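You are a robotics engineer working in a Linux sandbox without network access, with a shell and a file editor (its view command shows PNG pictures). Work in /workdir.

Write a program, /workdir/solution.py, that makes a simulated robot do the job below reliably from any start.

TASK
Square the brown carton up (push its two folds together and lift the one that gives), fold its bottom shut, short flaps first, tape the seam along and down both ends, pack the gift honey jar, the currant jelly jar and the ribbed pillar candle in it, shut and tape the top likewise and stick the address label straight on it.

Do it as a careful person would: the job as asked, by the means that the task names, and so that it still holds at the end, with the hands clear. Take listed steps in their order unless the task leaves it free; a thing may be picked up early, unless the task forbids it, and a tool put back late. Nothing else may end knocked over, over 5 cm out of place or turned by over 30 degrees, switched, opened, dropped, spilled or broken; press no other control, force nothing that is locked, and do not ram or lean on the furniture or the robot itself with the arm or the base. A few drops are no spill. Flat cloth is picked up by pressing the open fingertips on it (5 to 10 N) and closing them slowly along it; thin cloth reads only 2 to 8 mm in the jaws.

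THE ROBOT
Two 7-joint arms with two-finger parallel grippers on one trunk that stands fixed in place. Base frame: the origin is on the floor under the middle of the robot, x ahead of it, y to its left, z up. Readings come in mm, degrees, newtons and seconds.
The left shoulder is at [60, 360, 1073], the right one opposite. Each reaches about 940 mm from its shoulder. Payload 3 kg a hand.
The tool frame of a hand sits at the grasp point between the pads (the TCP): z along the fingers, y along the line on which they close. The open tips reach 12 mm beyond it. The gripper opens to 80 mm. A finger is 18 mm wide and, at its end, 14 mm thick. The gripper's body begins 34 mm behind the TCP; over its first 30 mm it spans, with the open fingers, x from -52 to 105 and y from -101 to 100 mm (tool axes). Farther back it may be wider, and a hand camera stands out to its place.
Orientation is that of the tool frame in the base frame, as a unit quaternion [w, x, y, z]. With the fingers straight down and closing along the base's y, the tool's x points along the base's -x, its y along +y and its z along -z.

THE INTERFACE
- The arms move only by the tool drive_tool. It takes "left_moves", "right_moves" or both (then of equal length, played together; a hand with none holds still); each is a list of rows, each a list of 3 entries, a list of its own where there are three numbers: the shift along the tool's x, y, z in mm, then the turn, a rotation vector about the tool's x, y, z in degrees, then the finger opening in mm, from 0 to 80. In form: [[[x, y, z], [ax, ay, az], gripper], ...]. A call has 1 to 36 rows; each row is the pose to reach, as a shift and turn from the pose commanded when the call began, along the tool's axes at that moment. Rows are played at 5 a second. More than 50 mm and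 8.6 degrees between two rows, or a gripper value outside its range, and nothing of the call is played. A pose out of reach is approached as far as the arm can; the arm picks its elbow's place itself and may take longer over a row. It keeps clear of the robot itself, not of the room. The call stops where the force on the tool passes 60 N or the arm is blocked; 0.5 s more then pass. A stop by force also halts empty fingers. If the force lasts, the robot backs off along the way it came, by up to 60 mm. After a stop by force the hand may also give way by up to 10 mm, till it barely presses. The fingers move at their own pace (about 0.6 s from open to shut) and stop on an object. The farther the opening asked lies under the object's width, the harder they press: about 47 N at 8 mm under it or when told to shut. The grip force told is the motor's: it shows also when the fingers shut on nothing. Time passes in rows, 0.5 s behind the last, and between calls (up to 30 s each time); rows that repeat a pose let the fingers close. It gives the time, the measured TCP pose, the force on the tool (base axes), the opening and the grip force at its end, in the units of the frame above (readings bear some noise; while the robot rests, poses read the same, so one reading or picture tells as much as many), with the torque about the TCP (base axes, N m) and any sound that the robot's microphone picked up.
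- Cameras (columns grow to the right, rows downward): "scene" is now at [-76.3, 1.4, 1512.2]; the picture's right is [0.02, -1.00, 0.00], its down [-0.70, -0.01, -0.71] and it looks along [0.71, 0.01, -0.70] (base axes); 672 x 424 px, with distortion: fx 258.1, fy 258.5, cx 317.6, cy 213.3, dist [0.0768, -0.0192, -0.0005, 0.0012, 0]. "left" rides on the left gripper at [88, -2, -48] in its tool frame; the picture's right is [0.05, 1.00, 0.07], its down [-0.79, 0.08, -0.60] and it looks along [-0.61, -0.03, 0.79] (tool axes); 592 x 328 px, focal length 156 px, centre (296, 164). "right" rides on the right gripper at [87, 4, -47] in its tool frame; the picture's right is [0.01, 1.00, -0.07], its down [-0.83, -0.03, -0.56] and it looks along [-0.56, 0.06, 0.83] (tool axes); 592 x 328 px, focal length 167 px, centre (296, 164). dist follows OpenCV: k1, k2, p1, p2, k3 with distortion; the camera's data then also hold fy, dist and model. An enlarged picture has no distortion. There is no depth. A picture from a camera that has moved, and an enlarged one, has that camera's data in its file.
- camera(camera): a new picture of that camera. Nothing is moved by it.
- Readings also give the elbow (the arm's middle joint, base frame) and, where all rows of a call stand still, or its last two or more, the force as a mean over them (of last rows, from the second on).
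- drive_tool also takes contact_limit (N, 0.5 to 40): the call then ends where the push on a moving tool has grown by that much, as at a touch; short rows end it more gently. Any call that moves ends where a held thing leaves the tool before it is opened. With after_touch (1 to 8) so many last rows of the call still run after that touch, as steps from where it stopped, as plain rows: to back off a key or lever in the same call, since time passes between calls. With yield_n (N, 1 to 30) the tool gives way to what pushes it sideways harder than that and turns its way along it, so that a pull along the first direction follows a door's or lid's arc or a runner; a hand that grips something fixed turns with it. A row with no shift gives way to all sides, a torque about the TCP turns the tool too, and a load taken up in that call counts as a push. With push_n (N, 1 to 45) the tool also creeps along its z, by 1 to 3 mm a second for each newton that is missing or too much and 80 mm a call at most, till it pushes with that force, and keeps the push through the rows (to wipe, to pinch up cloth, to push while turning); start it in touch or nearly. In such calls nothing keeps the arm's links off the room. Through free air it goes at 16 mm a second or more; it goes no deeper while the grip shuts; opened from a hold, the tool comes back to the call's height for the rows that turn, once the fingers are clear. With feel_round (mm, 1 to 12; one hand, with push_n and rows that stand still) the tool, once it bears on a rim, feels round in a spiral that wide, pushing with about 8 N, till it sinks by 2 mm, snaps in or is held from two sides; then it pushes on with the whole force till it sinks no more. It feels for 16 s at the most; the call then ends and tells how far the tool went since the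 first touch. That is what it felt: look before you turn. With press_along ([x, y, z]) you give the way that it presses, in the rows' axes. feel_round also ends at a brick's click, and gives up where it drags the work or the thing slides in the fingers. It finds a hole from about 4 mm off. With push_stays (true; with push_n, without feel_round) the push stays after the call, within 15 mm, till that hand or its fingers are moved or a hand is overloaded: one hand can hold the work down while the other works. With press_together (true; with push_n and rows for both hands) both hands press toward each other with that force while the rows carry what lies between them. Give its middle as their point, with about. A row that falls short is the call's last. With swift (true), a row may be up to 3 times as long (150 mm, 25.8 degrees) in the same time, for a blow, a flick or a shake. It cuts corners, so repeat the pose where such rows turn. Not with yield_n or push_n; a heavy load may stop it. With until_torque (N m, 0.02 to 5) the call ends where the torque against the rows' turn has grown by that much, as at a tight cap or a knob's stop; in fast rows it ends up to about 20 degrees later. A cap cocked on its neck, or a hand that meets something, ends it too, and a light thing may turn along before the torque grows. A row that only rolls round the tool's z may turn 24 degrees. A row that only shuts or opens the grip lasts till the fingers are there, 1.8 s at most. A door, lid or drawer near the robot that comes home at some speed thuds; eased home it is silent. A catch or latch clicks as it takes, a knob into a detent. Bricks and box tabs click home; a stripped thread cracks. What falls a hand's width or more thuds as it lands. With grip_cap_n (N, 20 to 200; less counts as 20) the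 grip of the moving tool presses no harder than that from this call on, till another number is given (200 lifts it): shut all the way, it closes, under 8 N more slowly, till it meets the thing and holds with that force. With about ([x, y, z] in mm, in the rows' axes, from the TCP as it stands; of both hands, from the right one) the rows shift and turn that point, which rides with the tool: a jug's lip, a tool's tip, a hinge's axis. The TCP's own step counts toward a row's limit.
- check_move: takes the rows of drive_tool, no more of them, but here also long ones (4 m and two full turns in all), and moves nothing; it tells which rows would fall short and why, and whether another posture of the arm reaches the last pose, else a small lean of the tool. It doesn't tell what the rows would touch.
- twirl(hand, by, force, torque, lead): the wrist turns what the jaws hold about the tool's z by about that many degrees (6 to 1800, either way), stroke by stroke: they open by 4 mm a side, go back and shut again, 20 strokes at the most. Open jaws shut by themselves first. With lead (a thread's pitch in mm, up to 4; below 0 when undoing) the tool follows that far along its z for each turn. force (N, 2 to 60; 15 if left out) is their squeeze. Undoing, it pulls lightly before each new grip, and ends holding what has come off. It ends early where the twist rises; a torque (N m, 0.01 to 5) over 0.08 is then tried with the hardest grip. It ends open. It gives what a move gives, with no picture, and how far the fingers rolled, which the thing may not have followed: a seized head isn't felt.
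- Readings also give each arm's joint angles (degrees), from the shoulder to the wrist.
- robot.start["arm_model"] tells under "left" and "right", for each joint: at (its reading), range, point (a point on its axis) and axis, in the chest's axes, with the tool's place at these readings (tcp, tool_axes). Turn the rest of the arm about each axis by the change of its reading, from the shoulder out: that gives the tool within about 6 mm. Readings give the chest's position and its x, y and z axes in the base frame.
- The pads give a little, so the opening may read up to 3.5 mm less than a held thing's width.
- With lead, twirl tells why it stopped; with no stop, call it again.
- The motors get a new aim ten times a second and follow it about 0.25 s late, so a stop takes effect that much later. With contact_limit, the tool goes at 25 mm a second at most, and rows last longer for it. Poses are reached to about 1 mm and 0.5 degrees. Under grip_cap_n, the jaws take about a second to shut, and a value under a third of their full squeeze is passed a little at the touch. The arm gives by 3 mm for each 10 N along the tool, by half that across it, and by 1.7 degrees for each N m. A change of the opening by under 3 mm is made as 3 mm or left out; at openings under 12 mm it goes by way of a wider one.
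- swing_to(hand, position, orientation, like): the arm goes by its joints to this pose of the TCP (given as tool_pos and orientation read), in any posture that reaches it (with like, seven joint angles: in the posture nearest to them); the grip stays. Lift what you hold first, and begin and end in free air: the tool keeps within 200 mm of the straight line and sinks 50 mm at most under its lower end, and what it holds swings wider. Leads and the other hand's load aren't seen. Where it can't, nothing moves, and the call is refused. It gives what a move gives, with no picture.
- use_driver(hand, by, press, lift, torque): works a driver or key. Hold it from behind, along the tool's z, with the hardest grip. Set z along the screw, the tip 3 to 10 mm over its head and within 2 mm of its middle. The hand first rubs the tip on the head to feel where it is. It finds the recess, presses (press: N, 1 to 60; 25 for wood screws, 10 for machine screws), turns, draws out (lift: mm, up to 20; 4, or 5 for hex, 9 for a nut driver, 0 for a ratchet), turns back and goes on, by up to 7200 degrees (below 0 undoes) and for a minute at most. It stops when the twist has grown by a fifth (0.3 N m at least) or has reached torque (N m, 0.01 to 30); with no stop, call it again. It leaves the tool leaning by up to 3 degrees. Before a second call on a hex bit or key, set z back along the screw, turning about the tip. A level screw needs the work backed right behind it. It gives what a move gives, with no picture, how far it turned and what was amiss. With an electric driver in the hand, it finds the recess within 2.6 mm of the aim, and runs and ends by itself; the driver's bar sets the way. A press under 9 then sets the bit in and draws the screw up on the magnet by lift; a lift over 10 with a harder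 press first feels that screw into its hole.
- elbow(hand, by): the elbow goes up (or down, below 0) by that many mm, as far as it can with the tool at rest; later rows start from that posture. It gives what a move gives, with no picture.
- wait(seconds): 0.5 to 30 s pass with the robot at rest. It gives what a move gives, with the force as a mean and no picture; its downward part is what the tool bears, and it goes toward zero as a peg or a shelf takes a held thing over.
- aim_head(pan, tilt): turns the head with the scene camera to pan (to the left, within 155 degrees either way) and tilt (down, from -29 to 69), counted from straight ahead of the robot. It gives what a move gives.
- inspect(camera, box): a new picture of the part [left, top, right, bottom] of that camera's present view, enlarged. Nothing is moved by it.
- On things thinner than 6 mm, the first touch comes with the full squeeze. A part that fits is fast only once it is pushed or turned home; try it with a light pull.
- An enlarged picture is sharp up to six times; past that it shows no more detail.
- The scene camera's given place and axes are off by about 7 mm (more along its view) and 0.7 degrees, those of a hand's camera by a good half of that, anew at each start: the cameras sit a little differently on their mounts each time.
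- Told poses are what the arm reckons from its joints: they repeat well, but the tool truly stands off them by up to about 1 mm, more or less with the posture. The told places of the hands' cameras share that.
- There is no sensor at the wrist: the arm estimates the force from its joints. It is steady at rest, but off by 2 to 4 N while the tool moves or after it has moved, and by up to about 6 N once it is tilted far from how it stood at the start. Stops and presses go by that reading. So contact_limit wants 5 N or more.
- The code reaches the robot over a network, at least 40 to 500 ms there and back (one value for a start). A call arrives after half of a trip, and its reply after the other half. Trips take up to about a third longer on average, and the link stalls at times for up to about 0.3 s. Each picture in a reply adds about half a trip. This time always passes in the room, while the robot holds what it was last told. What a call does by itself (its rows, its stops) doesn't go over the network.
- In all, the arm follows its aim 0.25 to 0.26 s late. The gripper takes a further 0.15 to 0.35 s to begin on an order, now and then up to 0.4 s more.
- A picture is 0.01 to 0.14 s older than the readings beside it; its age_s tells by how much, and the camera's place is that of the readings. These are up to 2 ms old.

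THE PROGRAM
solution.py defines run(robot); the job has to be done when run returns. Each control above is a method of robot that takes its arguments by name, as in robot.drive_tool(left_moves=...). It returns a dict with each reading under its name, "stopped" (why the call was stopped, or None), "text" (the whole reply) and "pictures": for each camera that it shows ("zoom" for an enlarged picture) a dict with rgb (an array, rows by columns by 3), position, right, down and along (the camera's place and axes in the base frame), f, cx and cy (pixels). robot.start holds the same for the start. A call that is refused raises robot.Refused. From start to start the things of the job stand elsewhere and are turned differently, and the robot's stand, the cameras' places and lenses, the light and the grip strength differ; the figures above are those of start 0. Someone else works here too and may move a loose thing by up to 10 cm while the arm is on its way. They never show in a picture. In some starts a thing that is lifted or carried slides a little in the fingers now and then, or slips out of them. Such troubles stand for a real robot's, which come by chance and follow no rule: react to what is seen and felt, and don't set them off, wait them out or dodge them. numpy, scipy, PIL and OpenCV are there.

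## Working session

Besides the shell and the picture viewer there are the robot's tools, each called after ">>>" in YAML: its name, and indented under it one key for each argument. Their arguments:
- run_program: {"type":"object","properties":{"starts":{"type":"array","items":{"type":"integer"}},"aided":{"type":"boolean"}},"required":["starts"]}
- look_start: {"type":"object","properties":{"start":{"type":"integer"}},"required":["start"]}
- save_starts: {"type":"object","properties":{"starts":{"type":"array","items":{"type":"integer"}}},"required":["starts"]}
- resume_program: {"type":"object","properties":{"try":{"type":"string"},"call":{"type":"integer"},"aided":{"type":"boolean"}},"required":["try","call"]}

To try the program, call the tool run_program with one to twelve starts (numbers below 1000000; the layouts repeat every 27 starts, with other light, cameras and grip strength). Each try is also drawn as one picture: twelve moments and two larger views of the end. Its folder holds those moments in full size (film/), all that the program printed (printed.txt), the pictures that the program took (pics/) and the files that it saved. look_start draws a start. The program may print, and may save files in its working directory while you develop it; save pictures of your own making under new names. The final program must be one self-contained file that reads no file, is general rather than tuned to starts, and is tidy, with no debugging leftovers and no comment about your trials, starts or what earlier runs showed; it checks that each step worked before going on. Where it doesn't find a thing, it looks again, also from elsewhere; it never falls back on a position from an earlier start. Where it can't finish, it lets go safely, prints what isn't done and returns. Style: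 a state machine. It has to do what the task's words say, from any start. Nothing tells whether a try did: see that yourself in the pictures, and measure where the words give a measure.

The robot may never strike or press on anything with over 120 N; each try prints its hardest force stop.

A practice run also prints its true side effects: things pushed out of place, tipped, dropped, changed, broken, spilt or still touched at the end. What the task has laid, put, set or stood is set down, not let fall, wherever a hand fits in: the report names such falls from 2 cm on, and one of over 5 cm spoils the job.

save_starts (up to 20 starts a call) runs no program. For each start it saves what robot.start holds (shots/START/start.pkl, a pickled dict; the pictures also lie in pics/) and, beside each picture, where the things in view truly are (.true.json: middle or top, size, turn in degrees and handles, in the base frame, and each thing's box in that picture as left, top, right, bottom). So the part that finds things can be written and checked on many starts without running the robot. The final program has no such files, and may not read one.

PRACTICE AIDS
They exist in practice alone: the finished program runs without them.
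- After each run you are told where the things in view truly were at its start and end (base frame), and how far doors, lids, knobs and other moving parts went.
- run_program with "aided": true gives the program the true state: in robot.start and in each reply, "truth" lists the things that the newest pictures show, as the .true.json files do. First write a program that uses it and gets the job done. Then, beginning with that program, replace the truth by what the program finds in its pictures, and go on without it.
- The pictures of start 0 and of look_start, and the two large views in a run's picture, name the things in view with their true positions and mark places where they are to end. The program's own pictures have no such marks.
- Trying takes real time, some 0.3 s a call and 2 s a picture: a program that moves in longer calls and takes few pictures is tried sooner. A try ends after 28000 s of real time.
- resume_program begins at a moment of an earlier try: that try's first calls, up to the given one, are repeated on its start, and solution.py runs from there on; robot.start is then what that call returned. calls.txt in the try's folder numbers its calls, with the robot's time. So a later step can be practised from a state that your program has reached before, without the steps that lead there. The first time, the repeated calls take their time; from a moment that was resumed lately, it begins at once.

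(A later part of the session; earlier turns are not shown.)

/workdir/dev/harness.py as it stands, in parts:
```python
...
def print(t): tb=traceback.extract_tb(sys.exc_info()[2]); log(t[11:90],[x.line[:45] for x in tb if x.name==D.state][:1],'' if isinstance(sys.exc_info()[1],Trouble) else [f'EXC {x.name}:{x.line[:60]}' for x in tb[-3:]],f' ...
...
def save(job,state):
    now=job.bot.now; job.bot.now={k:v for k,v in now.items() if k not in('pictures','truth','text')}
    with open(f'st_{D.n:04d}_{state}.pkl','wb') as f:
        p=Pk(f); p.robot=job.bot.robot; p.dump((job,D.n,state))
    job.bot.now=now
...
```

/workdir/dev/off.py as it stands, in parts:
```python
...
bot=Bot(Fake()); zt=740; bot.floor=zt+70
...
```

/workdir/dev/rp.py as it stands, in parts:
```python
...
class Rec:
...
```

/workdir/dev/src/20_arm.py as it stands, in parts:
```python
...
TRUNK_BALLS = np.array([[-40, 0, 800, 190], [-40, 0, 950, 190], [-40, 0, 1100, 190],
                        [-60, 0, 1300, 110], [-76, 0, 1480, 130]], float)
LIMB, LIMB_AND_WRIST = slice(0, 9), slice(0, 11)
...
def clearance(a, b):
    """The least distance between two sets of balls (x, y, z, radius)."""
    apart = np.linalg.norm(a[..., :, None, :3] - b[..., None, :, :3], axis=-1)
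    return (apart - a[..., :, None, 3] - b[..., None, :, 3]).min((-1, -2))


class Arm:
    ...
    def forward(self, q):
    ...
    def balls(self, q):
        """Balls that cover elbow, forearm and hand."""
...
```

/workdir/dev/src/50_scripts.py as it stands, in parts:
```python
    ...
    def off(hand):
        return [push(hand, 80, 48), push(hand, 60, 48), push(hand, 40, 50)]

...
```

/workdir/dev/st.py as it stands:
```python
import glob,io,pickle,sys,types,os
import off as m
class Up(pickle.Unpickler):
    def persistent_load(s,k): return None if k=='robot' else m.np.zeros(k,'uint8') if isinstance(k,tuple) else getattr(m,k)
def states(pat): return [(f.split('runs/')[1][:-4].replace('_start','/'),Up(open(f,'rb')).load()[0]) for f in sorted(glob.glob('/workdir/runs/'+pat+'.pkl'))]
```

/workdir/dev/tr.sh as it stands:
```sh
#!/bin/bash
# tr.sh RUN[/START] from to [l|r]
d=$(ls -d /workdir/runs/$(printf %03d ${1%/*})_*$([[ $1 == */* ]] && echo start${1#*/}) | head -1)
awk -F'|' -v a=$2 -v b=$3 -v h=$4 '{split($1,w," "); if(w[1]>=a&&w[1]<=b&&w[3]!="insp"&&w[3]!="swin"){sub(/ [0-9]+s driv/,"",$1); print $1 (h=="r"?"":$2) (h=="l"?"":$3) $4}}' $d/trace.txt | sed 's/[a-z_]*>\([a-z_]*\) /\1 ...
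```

View /tmp/m.png

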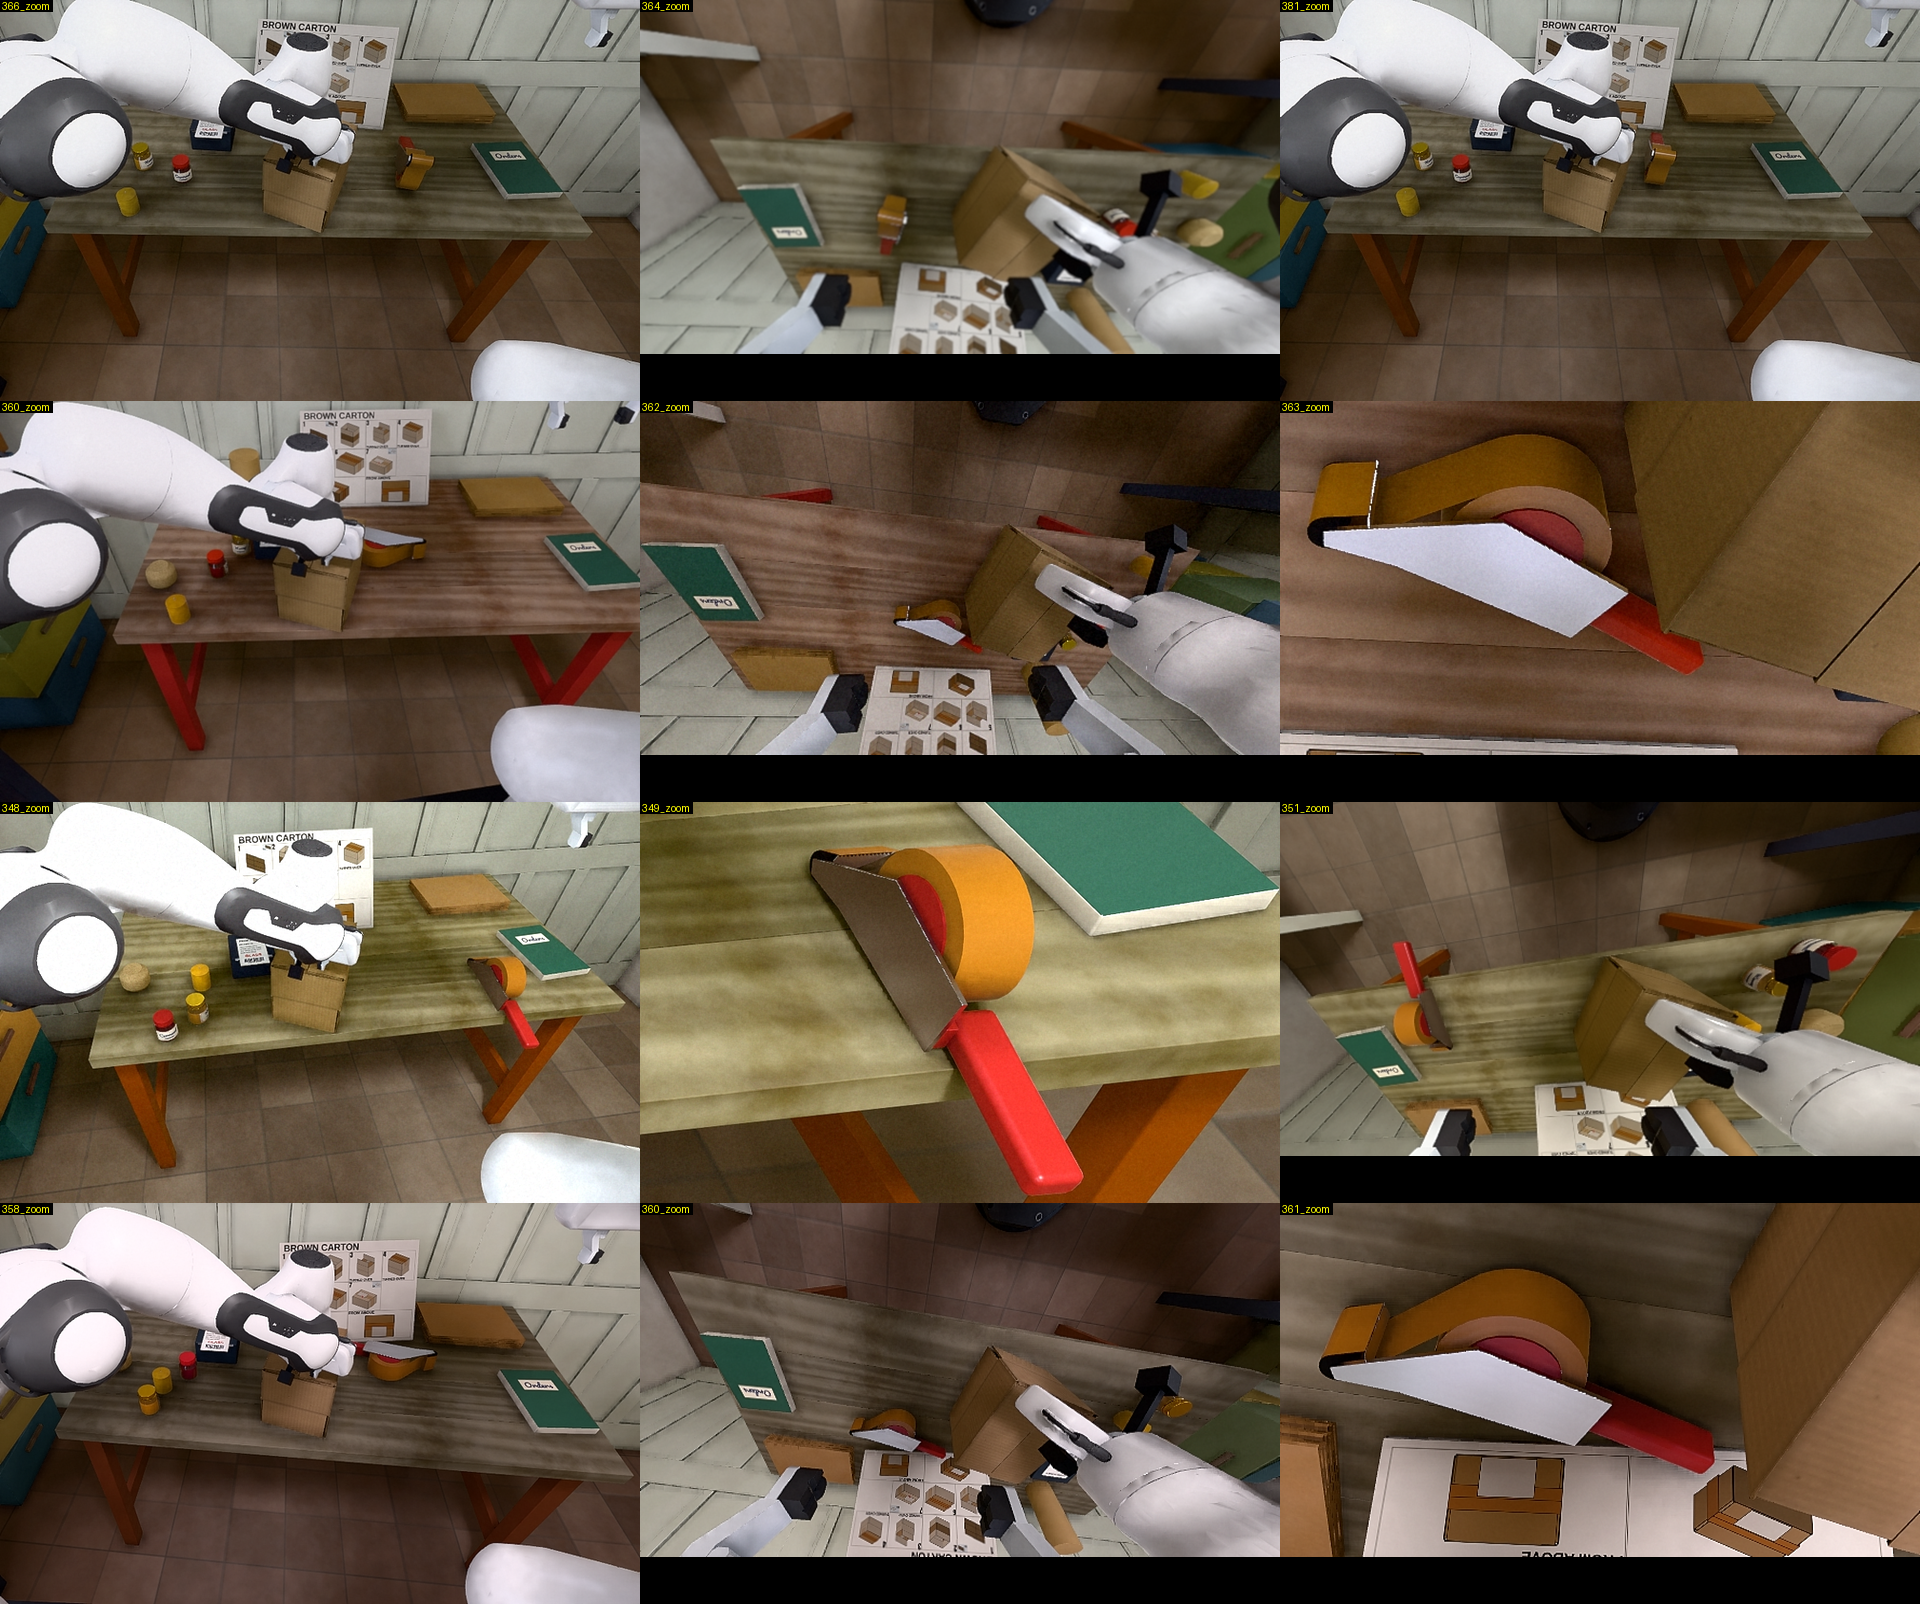

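```bash
cd /workdir/dev && ./tr.sh 127/218 279 290 r; ./tr.sh 127/218 300 306 r; echo; ./tr.sh 127/198 291 295 r; cat pv.py | head -30; cat tg5.py; ls ../runs/127_start205 | grep see_ | tail -8 | tr '\n' ' '
```

```text
279 reach reach r* 564,-619,780 F-1,2,0 T-0.2,0,-0.3 g66.6/0 
280 jaws r* 564,-619,780 F1,1,0 T-0.3,0.4,-0.4 g22.1/18 
281 return_gun lift r* 564,-621,1070 F0,1,-2 T-0.2,0.3,0 g22.1/18 
282 return_gun carry r* 597,-568,1229 F0,0,-4 T0,0.1,0 g22.1/18 
283 return_gun carry r* 739,-634,1128 F-1,1,-2 T0,0.3,0 g22.1/18 
284 return_gun carry r* 779,-655,1099 F-1,1,-4 T-0.2,0.3,0 g22.1/18 
285 reach lay r* 597,-691,1006 F-2,0,0 T-0.2,0.2,-0.1 g22.1/18 TOUCH
286 638s wait goes_well r 598,-690,1006 F-2,1,-1 T-0.2,0.2,-0.1 g22.1/18 
287 back_off>put_back r* 608,-689,783 F-3,0,8 T0.2,-0.2,0 g22.1/18 
288 644s wait back_off>put_back r 608,-689,783 F-4,0,8 T0.3,-0.2,0.1 g22.1/18 
289 oes_well>put_back>touch r* 607,-689,781 F-4,2,1 T-0.2,0.1,0 g22.1/18 TOUCH
290 goes_well>put_back>jaws r* 608,-689,781 F0,2,1 T-0.1,0,-0.1 g39.9/0 
300 jaws r* 596,-692,780 F-2,2,1 T0.1,0.2,0.1 g22.1/19 
301 return_gun lift r* 596,-693,1070 F0,1,-5 T-0.1,0.3,-0.1 g22.1/18 
302 return_gun carry r* 778,-657,1100 F0,1,-3 T-0.1,0.2,0 g22.1/19 
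303 reach lay r* 604,-691,1010 F-1,1,-1 T-0.2,0.4,0 g22.1/18 TOUCH
304 699s wait goes_well r 605,-690,1010 F-1,1,-1 T-0.2,0.4,0 g22.1/19 
305 back_off>put_back r* 584,-695,953 F1,3,-1 T-0.3,0.1,-0.1 g22.1/19 stops so far: 1, the hardest at 60 N stopped in row 7 (right hand): the force on the tool passed its limit at 60 N (the readings are from after the stop); the commanded pose is now the measured one STOP
306 703s wait back_off>put_back r 583,-696,953 F0,2,-1 T-0.3,0.1,-0.1 g22.1/19 

291 reach lay r* 632,-481,879 F-2,0,-3 T-0.2,-0.4,0 g22.1/18 
292 reach lay r* 647,-480,762 F-4,-2,2 T0.4,-0.6,0.2 g22.1/19 
293 jaws r* 647,-480,762 F-1,-1,-4 T0.2,-0.4,0 g40/0 
294 return_gun leave r* 607,-485,839 F-2,-3,-3 T0.4,-0.3,0.1 g40/0 
295 park r* 608,-483,1059 F-2,-3,-2 T0.4,-0.3,0.1 g40/0 
#!/usr/bin/env python3
"""pv.py [-c cols] [-w w] globs-of-see-pickles -> /tmp/m.png (last view of each)"""
import sys,glob,pickle,cv2,os,subprocess
a=sys.argv[1:]; o=[]
while a[0][0]=='-': o+=a[:2]; a=a[2:]
fs=[]
for g in a:
    for f in sorted(glob.glob('/workdir/runs/'+g+'*.pkl')):
        d=pickle.load(open(f,'rb')); v=(d['views'] or [x[1] for x in d['args'] if isinstance(x,tuple) and x[0]=='V'])[-1]
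        n='/tmp/'+f.split('/')[-2].replace('_start','s')+'_'+os.path.basename(f)[4:13]+'.png'; cv2.imwrite(n,cv2.imdecode(v['rgb'],1)[...,::-1]); fs.append(n)
subprocess.run(['python','/workdir/dev/mont.py',*o,*fs],stdout=subprocess.DEVNULL)
import sys,off
from tgh import *
S=[]; _rq=off.require
def rq(c,m):
    L=sys._getframe(1).f_locals
    if 'scores' in L: S.append(round(float(L['scores'].max()),2)); return
    _rq(c,m)
off.require=rq
e=Eyes.__new__(Eyes); rows=[]
for f,J in handpics():
    v=hview(f,J); yaw=azimuth(J['along']); grasp=v.eye+heading(yaw)*87-Z*47-Z*150; c=grasp-Z*28+heading(yaw)*42+heading(yaw+90)*18; g=Box(c,yaw)
    e.table=c[2]; e.look=lambda *a,**k:v; S.clear(); r=e.gun_near(g,'right')
    rows.append((S[1],S[0],f[14:27],round(norm(r.c-g.c)),round(wrap(r.yaw-yaw)),r.corner))
rows.sort(); print(*rows[:9],sep='\n'); print(max(r[3] for r in rows))
see_0261_gun_.pkl see_0277_gun_.pkl see_0293_gun_.pkl see_0296_gun_.pkl see_0304_gun_.pkl see_0307_gun_.pkl see_0315_gun_.pkl see_0318_gun_.pkl 
```

```bash
cd /workdir/dev && R=../runs/127_start218; ls $R/pics | grep png | tail -22 | tr '\n' ' '; python mont.py -c 3 -w 640 $R/film/10_* $R/pics/{378,379,381}_zoom.png $(ls $R/pics/*.png | tail -22 | sed -n '3,4p'); grep -E "^(284|285|287|302|303|305) " $R/joints.txt
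```

```text
305_zoom.png 318_zoom.png 319_zoom.png 340_zoom.png 341_zoom.png 359_zoom.png 360_zoom.png 362_zoom.png 363_zoom.png 365_zoom.png 369_zoom.png 370_zoom.png 372_zoom.png 373_zoom.png 375_zoom.png 378_zoom.png 379_zoom.png 381_zoom.png 382_zoom.png 384_zoom.png 390_scene.png 391_zoom.png /workdir/runs/127_start196 (1920, 802) ['10_724s.png', '378_zoom.png', '379_zoom.png', '381_zoom.png', '319_zoom.png', '340_zoom.png']
284 33,34,10,92,-10,47,20 | 104,-69,-92,80,-64,60,-188 | 779,-655,1099
285 33,34,10,92,-10,47,20 | 68,-73,-90,118,-71,48,-188 | 597,-691,1006
287 33,34,10,92,-10,47,20 | 78,-84,-114,111,-90,33,-185 | 608,-689,783
302 33,34,10,92,-10,47,20 | -76,62,82,81,-56,55,-190 | 778,-657,1100
303 33,34,10,91,-10,47,20 | -110,64,86,118,-63,42,-190 | 604,-691,1010
305 33,34,10,91,-10,48,20 | -112,65,80,122,-68,36,-189 | 584,-695,953
```

View /tmp/m.png

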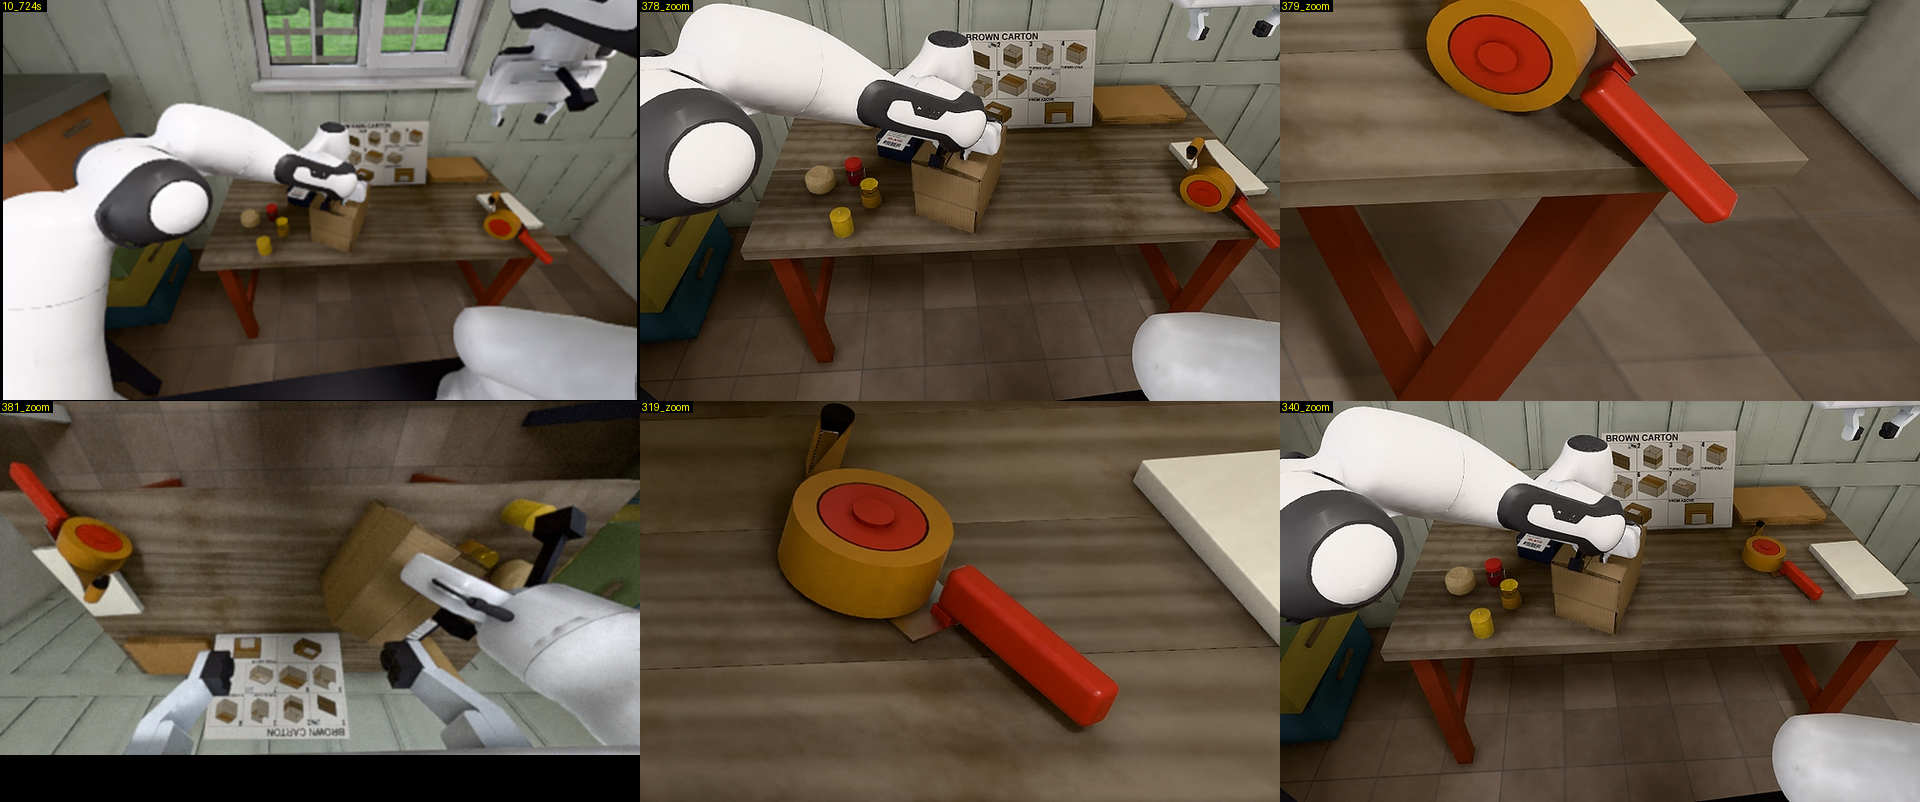

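```bash
cd /workdir/dev && python -c "
from PIL import Image
im=Image.open('../runs/127_start218/film.png'); print(im.size); w,h=im.size; im.crop((0,int(h*0.55),w,h)).save('/tmp/m.png')"; sed -n 285,287p ../runs/127_start218/calls.txt | cut -c1-600; sed -n 60,100p src/20_arm.py
```

```text
(1280, 1000)
285 636.3 s drive_tool
286 638.0 s wait
287 642.1 s drive_tool

    def postures(self, pose, near):
        """Many postures that reach a pose; the first comes from the posture near."""
        q = self.at + np.random.default_rng(0).normal(0, 1, (70, 7)) * [50, 35, 60, 25, 80, 35, 80]
        q, miss = self.solve(np.clip(np.vstack([near, q]), self.low + 5, self.high - 5), pose, 30)
        return q[miss < 1]

    def balls(self, q):
        """Balls that cover elbow, forearm and hand."""
        shape = q.shape[:-1]
        p, R, points, pins = self.forward(q.reshape(-1, 7))
        elbow, wrist = points[:, 3], points[:, 5]
        outward = pins[:, 4] * np.sign(((wrist - elbow) * pins[:, 4]).sum(1, keepdims=True))
        centres = [elbow + pins[:, 3] * aside for aside in (-50, 50)]
        centres += [wrist + outward * along + pins[:, 5] * aside for along, aside, _ in FOREARM_BALLS]
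        centres += [p + R @ ball[:3] for ball in HAND_BALLS]
        radii = np.broadcast_to(np.r_[60, 60, FOREARM_BALLS[:, 2], HAND_BALLS[:, 3]], (len(p), len(centres)))
        return np.dstack([np.stack(centres, 1), radii]).reshape(*shape, -1, 4)

    def follow(self, q, path, floor, laden=False):
        """Joint tracks along a path, and how far each stays from limits, trunk and table.

        A laden arm cannot swing out of a bad posture, so it also shuns the one in which its shoulder may flip over.
        """
        track, margin = [q], np.full(len(q), np.inf)
        for a, b in zip(path[:1] + path, path):
            count = a.steps_to(b, 35, 9)
            for i in range(1, count + 1):
                q, miss = self.solve(q, a.toward(b, i / count))
                spare = np.minimum(np.minimum(q - self.low, self.high - q).min(1), q[:, 3] - 28)
                if laden:
                    spare = np.minimum(spare, np.hypot(q[:, 1], np.abs(q[:, 2]) - 90) / 4)
                margin = np.minimum(margin, np.where(miss > 3, -miss, spare))
            track.append(q)
        track = np.stack(track[1:], 1)
        limb = self.balls(track)[:, :, LIMB]
        room = np.minimum(clearance(limb, TRUNK_BALLS), (limb[..., 2] - limb[..., 3]).min(2) - floor)
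        return track, np.minimum(margin, room.min(1) / 2)
```

View /tmp/m.png

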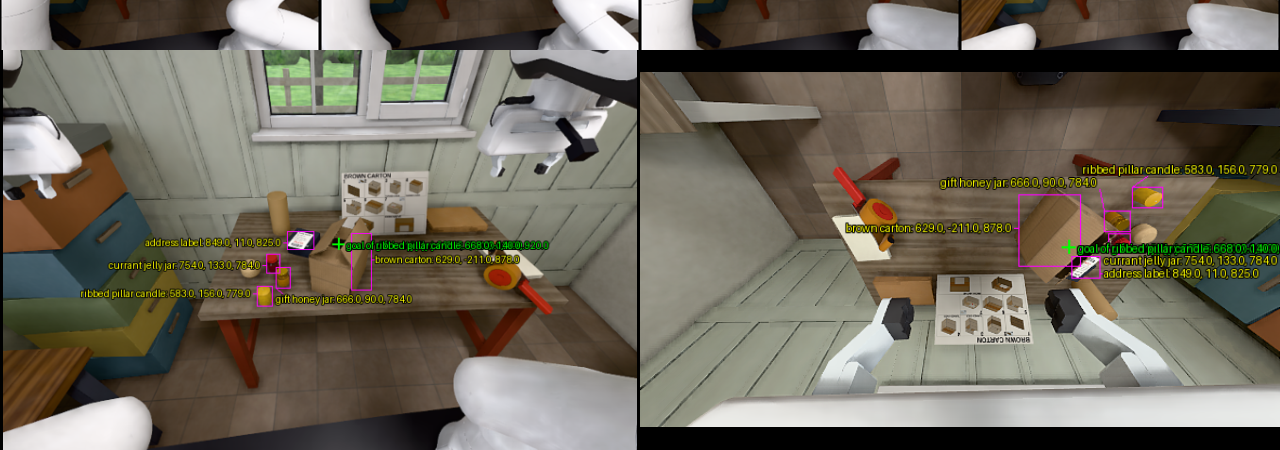

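```bash
cd /workdir/dev && cat > t.py <<'E'
from st import *
import off
from off import *
(_,j),=states('127_start218/st_0275*'); arm=j.bot.arms['right']
for q in ([104,-69,-92,80,-64,60,-188],[68,-73,-90,118,-71,48,-188],[-112,65,80,122,-68,36,-189],[78,-84,-114,111,-90,33,-185]):
    q=np.array([q],float); p,R,pts,pins=arm.forward(q); b=arm.balls(q)
    print(p.round(),pts[0,3].round(),pts[0,5].round(),clearance(b[:,LIMB],TRUNK_BALLS))
print(arm.low,arm.high,TRUNK_BALLS)
E
python t.py; cat off.py | head -40; sed -n '/see_/,+12p' harness.py aid.py | head -50
```

```text
[[ 781. -653. 1095.]] [ 212. -627. 1183.] [ 599. -678. 1225.] [421.]
[[ 600. -694. 1012.]] [  23. -671. 1165.] [ 412. -717. 1134.] [421.]
[[ 584. -691.  953.]] [  26. -662. 1193.] [ 398. -711. 1079.] [415.]
[[ 607. -688.  782.]] [  68. -686. 1073.] [ 424. -717.  909.] [446.]
[-164.  -99. -164.    6. -164.  -33. -209.] [164.  99. 164. 174. 164. 179. 119.] [[ -40.    0.  800.  190.]
 [ -40.    0.  950.  190.]
 [ -40.    0. 1100.  190.]
 [ -60.    0. 1300.  110.]
 [ -76.    0. 1480.  130.]]
"""offline: the program's own planner on a fake robot"""
import glob,pickle,sys,time,itertools,warnings
exec(''.join(open(f).read() for f in sorted(glob.glob('/workdir/dev/src/*.py'))))
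np.set_printoptions(suppress=True,precision=0,linewidth=200)
class Fake:
    Refused=KeyError
    def __init__(s,n=9): s.start=pickle.load(open(f'/workdir/shots/{n}/start.pkl','rb'))
bot=Bot(Fake()); zt=740; bot.floor=zt+70
SIDES=list(itertools.product((1,-1),repeat=2))
def each(scripts,**k): return [int(bot.plan([lanes(s)],**k).margin) if bot.plan([lanes(s)],**k).margin>-1e9 else -999 for s in scripts]
def m(s,**k): return int(max(-99,bot.plan([lanes(s)],**k).margin))
def why(s,**k):
    p=bot.plan([lanes(s)],**k); names=['aloft']+[f'{n}{i}' for n,part in s.items() for i in range(len(part))]; B={}; out=[f'{p.margin:.0f}']
    for h in p.paths:
        A=bot.arms[h]; tr,mg=A.follow(p.postures[h][None],p.paths[h],bot.floor); q=tr[0]; B[h]=A.balls(q)
        sp=np.minimum(q-A.low,A.high-q); sp[:,3]=np.minimum(sp[:,3],q[:,3]-28); i,j=np.unravel_index(sp.argmin(),sp.shape)
        tk=clearance(B[h][:,LIMB],TRUNK_BALLS)/2
        out.append(f'{h} {mg[0]:.0f} (j{j+1} {sp.min():.0f} @{names[i]}; trunk {tk.min():.0f} @{names[tk.argmin()]})')
    if len(B)==2:
        L,R=B['left'],B['right']; d=np.linalg.norm(L[:,:,None,:3]-R[:,None,:,:3],axis=-1)-L[:,:,None,3]-R[:,None,:,3]; hh=d[:,11:,11:].min(); d[:,11:,11:]=999
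        i,a,b=np.unravel_index(d.argmin(),d.shape); out.append(f'apart {d.min():.0f} @{names[i]} {BN[a]}/{BN[b]} hh {hh:.0f}')
    return ' | '.join(out)
BN='elb elb f310 f235 f180 plate plate wside wrist top l7 flange knob end- body body end+ cam bracket fingers'.split()
        pickle.dump(dict(name=name,args=[plain(x) for x in a],views=[packv(v) for v in D.views],table=s.table,balls=s.arm_balls(),truth=D.truth),open(f'see_{D.n:04d}_{name}_{a[0].name[:3] if name[:4]=="good" else ""}.pkl','wb'))
        if err: raise err
        return r
    setattr(Eyes,name,g)
for _n in('lying_carton','upright_carton','label','gun','good','good_near'): watch(_n)
_cal=Eyes.calibrate
def calibrate(s,cam,si):
    r=_cal(s,cam,si); log('   cal',cam,r,len(si),fmt(s.mounts[cam],1)); return r
Eyes.calibrate=calibrate
def watch2(name):
    f=getattr(Eyes,name)
    def g(s,*a,**k):
        D.views=[]; r=f(s,*a,**k)
        if name!='label_near' or D.state[-5:]=='label': pickle.dump(dict(name=name,args=[plain(x) for x in a],views=[packv(v) for v in D.views],table=s.table,balls=s.arm_balls(),truth=D.truth),open(f'see_{D.n:04d}_{name}_.pkl','wb'))
        return r
    setattr(Eyes,name,g)
for _n in('is_shut','seam_is_taped','end_is_taped','label_near'): watch2(_n)
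_fg=Eyes.dropped_good
def dropped_good(s,good,*a):
    r=None
    try: r=_fg(s,good,*a); return r
    finally: log('   dropped',r and (fmt(r[0]),'up' if r[1][2] else round(azimuth(r[1]))),[(fmt(x['centre']),x['tilt']) for k,x in D.truth.items() if good.name in k])
Eyes.dropped_good=dropped_good
```

```bash
cd /workdir/dev && cat tg4.py | head -30; cat rp.py | head -30
```

```text
import rp,pickle,sys,off
from sv import *
old=pickle.load(open('gun_old.pkl','rb')); S=[]
_rq=off.require
def rq(c,m):
    L=sys._getframe(1).f_locals
    if 'scores' in L:
        sc=L['scores']; pl=L['places']; b=sc.max(0); far=np.linalg.norm(pl-pl[b.argmax()],axis=1)>150; k=np.argmax(b*far)
        S.append((round(float(sc.max()),2),round(float((b*far)[k]),2),pl[k][:2].round(),L['guns'][sc[:,k].argmax()].corner))
    _rq(c,m)
off.require=rq
rows=[]
for i,(f,o) in enumerate(old.items()):
    if o and o[2]>0 and i%int(sys.argv[1]): continue
    r=rp.Rec(f); S.clear(); g=r(Box(vec(560,-600,0),0)); rows.append((S[0][1]/S[0][0],r.tag[:12],*S[0],S[-1][0]))
rows.sort(key=lambda x:-x[0])
for x in rows[:8]: print(*x[1:])
print('true min',sorted(x[2] for x in rows)[:9],'false max',sorted(x[3] for x in rows)[-4:],'fine',sorted(x[-1] for x in rows)[:9])
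"""replay of recorded finder calls"""
from sv import *
def mkview(P):
    v=View(dict(P,rgb=cv2.imdecode(P['rgb'],1)),np.zeros(6)); v.axes=P['axes']; v.eye=P['eye']; return v
def unplain(x):
    if isinstance(x,tuple) and len(x) and isinstance(x[0],str): return mkview(x[1]) if x[0]=='V' else Box(*x[1:]) if x[0]=='B' else next(g for g in GOODS if g.name==x[1])
    return x
class Rec:
    def __init__(s,f):
        s.f=f; d=pickle.load(open(f,'rb')); s.name=d['name']; s.args=[unplain(x) for x in d['args']]; s.views=[mkview(v) for v in d['views']]; s.T=d['truth']; s.balls=d['balls']
        s.e=e=Eyes.__new__(Eyes); e.table=d['table']; e.arm_balls=lambda:s.balls; s.view=next((x for x in s.args if isinstance(x,View)),None) or s.views[0]; s.tag=f.split('runs/')[1].replace('_start','/').replace('see_','')[:-4]
    def __call__(s,*a):
        it=iter(s.views+s.views[-1:]*50); s.e.look=lambda *a,**k:next(it)
        try: return getattr(s.e,s.name)(*(a or s.args))
        except Trouble: return None
def recs(pat): return [Rec(f) for f in sorted(glob.glob('/workdir/runs/'+pat+'*.pkl'))]
```

```bash
cd /workdir/dev && cat > t.py <<'E'
import rp,pickle,sys,off
from sv import *
S=[]
_rq=off.require
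def rq(c,m):
    L=sys._getframe(1).f_locals
    if 'scores' in L:
        S.append(round(float(L['scores'].max()),2)); return
    _rq(c,m)
off.require=rq
fs=glob.glob('/workdir/runs/127_*/see_*gun*')+glob.glob('/workdir/runs/124_start{198,218}/see_*gun*')+glob.glob('/workdir/runs/124_start198/see_*gun*')+glob.glob('/workdir/runs/124_start218/see_*gun*')
n=Counter()
for f in sorted(fs):
    r=rp.Rec(f); S.clear()
    if n[r.tag[:7]]>3: continue
    g=r()
    if g and len(S)>1 and S[1]>0.5 and len(r.views)>1:
        if S[1]<0.7: print(r.tag,'ok',S)
        continue
    n[r.tag[:7]]+=1
    r.name='gun_on_edge'; e=r()
    print(r.tag,len(r.views),S,g and (g.c[:2].round(),round(g.yaw),g.corner),e and (e.c[:2].round(),round(e.yaw)),flush=True)
E
python t.py
```

```text
124/198/0200_gun_ 2 [0.25, 0.26, 0.58] (array([ 998., -342.]), 118, 90) (array([ 954., -346.]), 138)
124/198/0203_gun_ 2 [0.23, 0.31, 0.72] (array([1002., -362.]), 112, 90) (array([ 956., -344.]), 132)
124/198/0209_gun_ 2 [0.24, 0.26, 0.58] (array([ 998., -342.]), 118, 90) (array([ 953., -342.]), 136)
124/198/0212_gun_ 2 [0.25, 0.31, 0.69] (array([1002., -361.]), 112, 90) (array([ 956., -344.]), 132)
124/218/0242_gun_ 1 [0.04, 0.04, 0.71] (array([ 841., -415.]), 124, 90) (array([ 707., -371.]), 158)
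124/218/0244_gun_ 1 [0.09, 0.12, 0.61] (array([ 734., -427.]), -172, -90) (array([ 697., -361.]), 158)
124/218/0249_gun_ 1 [0.04, 0.04, 0.7] (array([ 841., -415.]), 124, 90) (array([ 705., -372.]), 160)
124/218/0251_gun_ 1 [0.12, 0.15, 0.59] (array([ 728., -425.]), -170, -90) (array([ 697., -361.]), 158)
127/196/0232_gun_ 1 [] None None
127/196/0234_gun_ 1 [] None None
127/196/0242_gun_ 1 [0.0, 0.0, 0.01] (array([ 807., -737.]), -7, 90) (array([ 865., -553.]), 100)
127/196/0244_gun_ 1 [] None None
127/198/0314_gun_ 1 [0.03, 0.04, 0.67] (array([ 883., -443.]), 126, 90) (array([ 749., -420.]), 168)
127/198/0316_gun_ 1 [0.04, 0.04, 0.49] (array([ 887., -447.]), 129, 90) (array([ 739., -420.]), 168)
127/198/0328_gun_ 1 [0.04, 0.04, 0.56] (array([ 905., -360.]), 130, 90) (array([ 765., -334.]), 166)
127/198/0330_gun_ 1 [0.04, 0.04, 0.65] (array([ 902., -369.]), 130, 90) (array([ 749., -335.]), 168)
127/204/0265_gun_ 1 [0.08, 0.09, 0.32] (array([ 808., -359.]), -156, 90) (array([ 708., -350.]), -170)
127/204/0284_gun_ 1 [0.08, 0.09, 0.32] (array([ 847., -372.]), -136, -90) (array([ 711., -343.]), -174)
127/204/0287_gun_ ok [0.81, 0.59]
127/204/0299_gun_ 1 [0.12, 0.14, 0.38] (array([ 850., -372.]), -138, -90) (array([ 711., -343.]), -174)
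127/204/0312_gun_ 1 [0.09, 0.09, 0.34] (array([ 851., -373.]), -140, -90) (array([ 711., -343.]), -174)
127/205/0293_gun_ 1 [0.05, 0.08, 0.27] (array([810.,  24.]), -98, -90) (array([ 668., -272.]), 162)
127/205/0296_gun_ 2 [0.81, 0.47, 0.81] (array([ 834., -305.]), -129, -90) (array([ 745., -245.]), -180)
127/205/0304_gun_ 1 [0.09, 0.12, 0.28] (array([804.,  17.]), -92, -90) (array([ 668., -272.]), 162)
127/205/0307_gun_ 2 [0.81, 0.48, 0.77] (array([ 833., -305.]), -130, -90) (array([ 745., -251.]), -178)
127/216/0217_gun_ 1 [] None None
127/216/0219_gun_ 1 [] None None
127/216/0227_gun_ 1 [] None None
127/216/0229_gun_ 1 [] None None
127/218/0313_gun_ 2 [0.44, 0.43, 0.74] (array([ 441., -758.]), -60, 90) (array([ 400., -702.]), 126)
127/218/0316_gun_ 2 [0.34, 0.36, 0.52] (array([ 530., -763.]), 24, 90) (array([ 614., -750.]), 32)
127/218/0322_gun_ 2 [0.46, 0.43, 0.73] (array([ 453., -779.]), -56, 90) (array([ 395., -699.]), 124)
127/218/0325_gun_ 2 [0.34, 0.36, 0.52] (array([ 531., -762.]), 24, 90) (array([ 611., -745.]), 34)
127/220/0222_gun_ 1 [0.09, 0.1, 0.58] (array([ 823., -372.]), -140, 90) (array([ 716., -343.]), -174)
127/220/0286_gun_ 2 [0.23, 0.23, 0.81] (array([ 671., -648.]), -23, 90) (array([ 447., -571.]), 158)
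127/220/0289_gun_ 2 [0.45, 0.47, 0.38] (array([ 659., -617.]), 20, -90) (array([ 568., -617.]), 162)
127/220/0295_gun_ 2 [0.23, 0.23, 0.81] (array([ 671., -648.]), -23, 90) (array([ 447., -571.]), 158)
```

```bash
cd /workdir/dev && sed -n '/^class Box/,/^def /p' src/35_things.py | head -50; grep -n "EDGEWISE_RED" src/*.py; sed -n '/^def vividness/,/^def /p' src/40_vision.py; sed -n '/^def is_orange/,/^def /p' src/40_vision.py; sed -n '/^def room/,/^def /p;/^def goods_posts/,/^def /p' src/58_room.py
```

```text
class Box:
    """The carton: the middle of its walls, the way its seam runs (u, away from the robot), its corner angle."""
    c: np.ndarray
    yaw: float
    corner: float = 90.0

    @property
    def u(self):
        return heading(self.yaw)

    @property
    def v(self):
        return heading(self.yaw + 90)

    def at(self, along=0.0, across=0.0, up=0.0):
        return self.c + self.u * along + heading(self.yaw + self.corner) * across + Z * up

    def holds(self, point):
        return abs((point - self.c) @ self.u) < HALF_LENGTH and abs((point - self.c) @ self.v) < HALF_WIDTH

    def out(self, side):
        """The outward normal of a wall."""
        return side[0] * heading(self.yaw + self.corner - 90) + side[1] * self.v

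    def on_flap(self, side, angle, reach, face=CARD, aside=0.0):
        """A point of a wall's upper flap, when that is folded inward by angle; face is 0 on its inside."""
        if side[0]:
            hinge = self.at(side[0] * SHORT_HINGE[0], aside, SHORT_HINGE[1])
        else:
            hinge = self.at(aside, side[1] * LONG_HINGE[0], LONG_HINGE[1])
        out = self.out(side)
        return hinge + (Z * cos(angle) - out * sin(angle)) * reach + (out * cos(angle) + Z * sin(angle)) * face


@dataclass(frozen=True)
class Good:
    """A thing to pack: the radius and height of its round top, the height of the grip, the radius of its body."""
    name: str
    radius: float
    top: float
    grip: float
    body: float


GOODS = HONEY, JELLY, CANDLE = (Good("honey jar", 22, 70, 66, 25), Good("jelly jar", 22, 70, 66, 25),
                                Good("pillar candle", 23.5, 55, 56, 23.5))
BALL_RADIUS = 36.0
LABEL_HALF_LENGTH, LABEL_HALF_WIDTH, LABEL_HEIGHT = 57.0, 38.0, 75.5
GUN_HUB, GUN_RED, GUN_HANDLE, GUN_BUTT = (37, 8, 53), (37, 35, 53), (-88, -18, 29), -152.0
EDGEWISE_RED = (-170, 0, 26)
src/35_things.py:69:EDGEWISE_RED = (-170, 0, 26)
src/45_eyes.py:177:        view, places = self.overview(), self.gun_places(edge, EDGEWISE_RED[2])
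src/45_eyes.py:179:        return match_gun(view, places, range(0, 360, 2), [90], 0.45, edgewise_marks, EDGEWISE_RED)
def vividness(colour):
    return np.clip((colour[..., 0] - colour[..., 2] - 0.6) / 0.9, 0, 1)


GLARE = math.log(240)
COLOURED = {HONEY: is_yellow, JELLY: is_red, CANDLE: is_yellow}


def broad(mask, radius):
def is_orange(colour):
    return hue(colour) > 0.3


def is_pale(colour):
def room(balls, posts):
    """How far balls stay from each of some upright posts (x, y, top, radius)."""
    beside = np.linalg.norm(balls[:, None, :2] - posts[:, :2], axis=2) - posts[:, 3]
    above = balls[:, None, 2] - posts[:, 2]
    return (np.where(above > 0, np.hypot(np.maximum(beside, 0), above), beside) - balls[:, 3:]).min(0)


def goods_posts(places):
def goods_posts(places):
    return np.array([[*place + Z * 70, 27] for place in places]).reshape(-1, 4)


@dataclass
class Opening:
    """How the flat carton is to be opened: the nudge due first, where it is to lie, and the room this takes."""
    nudge: dict | None
    lying: Box
    balls: np.ndarray


class Layout:
    """Finds room for the work between the table's edge, the label's feeder, the tape gun and the string."""

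    def __init__(self, edge, label, gun, ball):
        self.edge = edge
        feeder = [[*label.at(along, across), 22] for along in (-14, 26, 66) for across in (-40, 0, 40)]
        feeder += [[*label.at(-38, across), 20] for across in (-20, 20)]
        parts = ((37, 8, 56), (105, -35, 25), (139, -54, 14), (-40, -18, 18), (-90, -18, 16), (-140, -18, 16))
        self.fixtures = np.array(feeder + [[*gun.at(along, across, 54), radius] for along, across, radius in parts])
        if ball is not None:
            self.fixtures = np.vstack([self.fixtures, [*ball + Z * 30, BALL_RADIUS]])
        self.spot, self.work_balls = self._work_spot()

    def inside(self, point):
        return (point - self.edge.c) @ self.edge.u

    def _work_spot(self):
        """Where the carton is to stand, and balls for all that comes low over the table there."""
        high, low = (Box(vec(*HANDIEST, self.edge.c[2] + up), WORK_YAW) for up in (ON_FLAPS, ON_BOTTOM))
        shut = card_balls(slabs(low, SHUT, SHUT))
        work = np.vstack([shut, card_balls(slabs(low, (-42, 0, -100, -120), SHUT)), [*low.at(170, 0, 20), 35],
                          hand_balls(flip_script(high, low, (16, 0), 0)), hand_balls(spread_script(low, low, True)),
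                          hand_balls(long_flaps_script(low, (0, 0, -55, -70), (1, 1), 0))])

        def cost(shift):
            moved = vec(*shift, 0, 0)
            c = low.c + moved[:3]
            faults = (4 - room(work + moved, self.fixtures).min(), 22 - room(shut + moved, self.fixtures).min(),
                      stretch("left", c) - 822, stretch("right", c) - 665, (122 - self.inside(c)) / 2)
            return norm(moved * (1.5, 1, 0, 0)) + 5 * np.maximum(faults, 0).sum()

        shift = vec(*min(product(range(-40, 41, 10), range(-110, 41, 10)), key=cost), 0, 0)
        return low.at(up=-ON_BOTTOM) + shift[:3], work + shift

    def _lying_places(self, flat):
        """Places where the carton may come to lie as it is opened, each with its cost."""
        if stretch("left", flat.at(-110)) < 785 and stretch("right", flat.at(282)) < 810:
            for shift in product((0, 35, -35, 70, -70), (0, 40, -40, 80, -80)):
                c = flat.c + vec(*shift, 0)
                if c[0] > 590 and c[1] > -300 and stretch("right", c) < 675 and self.inside(c) > 90:
                    yield norm(shift) / 70 + ((flat.yaw - LYING_YAW) / 35) ** 2, Box(c, LYING_YAW)

    def openings(self, flat):
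        """The ways to open the flat carton that keep clear of the fixtures, the easiest first."""
        ways, front = [], [(0, [], flat)]
        for _ in range(3):
            ways += [(cost + more, nudges, end, lying) for cost, nudges, end in front
                     for more, lying in self._lying_places(end)]
            front = [(cost + 1 + nudge[2] / 200 + abs(nudge[1]) / 200, nudges + [(start, *nudge)], end)
                     for cost, nudges, start in front if len(nudges) < 2 for nudge in NUDGES
                     if self.inside((end := nudged(start, *nudge)).at(80)) > 85 and self._can_nudge(start, *nudge[:2])]
        least = np.minimum(room(card_balls(lying_slabs(flat)), self.fixtures) - 6, 8)
        for _, nudges, end, lying in sorted(ways, key=lambda way: way[0]):
            shapes = [start for start, *_ in nudges[1:]] + [end, lying, replace(lying, corner=141)]
            cards = card_balls(*map(lying_slabs, shapes))
            if (room(cards, self.fixtures) > least).all():
                scripts = [nudge_script(*nudge) for nudge in nudges] + [square_script(end, lying)]
                hands = np.vstack([hand_balls(script) for script in scripts])
                if room(hands, self.fixtures).min() > 6:
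                    yield Opening(scripts[0] if nudges else None, lying, np.vstack([cards, hands]))

    def _can_nudge(self, flat, wall, offset):
        point = flat_edge(flat, wall, offset)
        return stretch("right", point) < 890 and room(np.array([[*point, 20]]), self.fixtures).min() > 0
```

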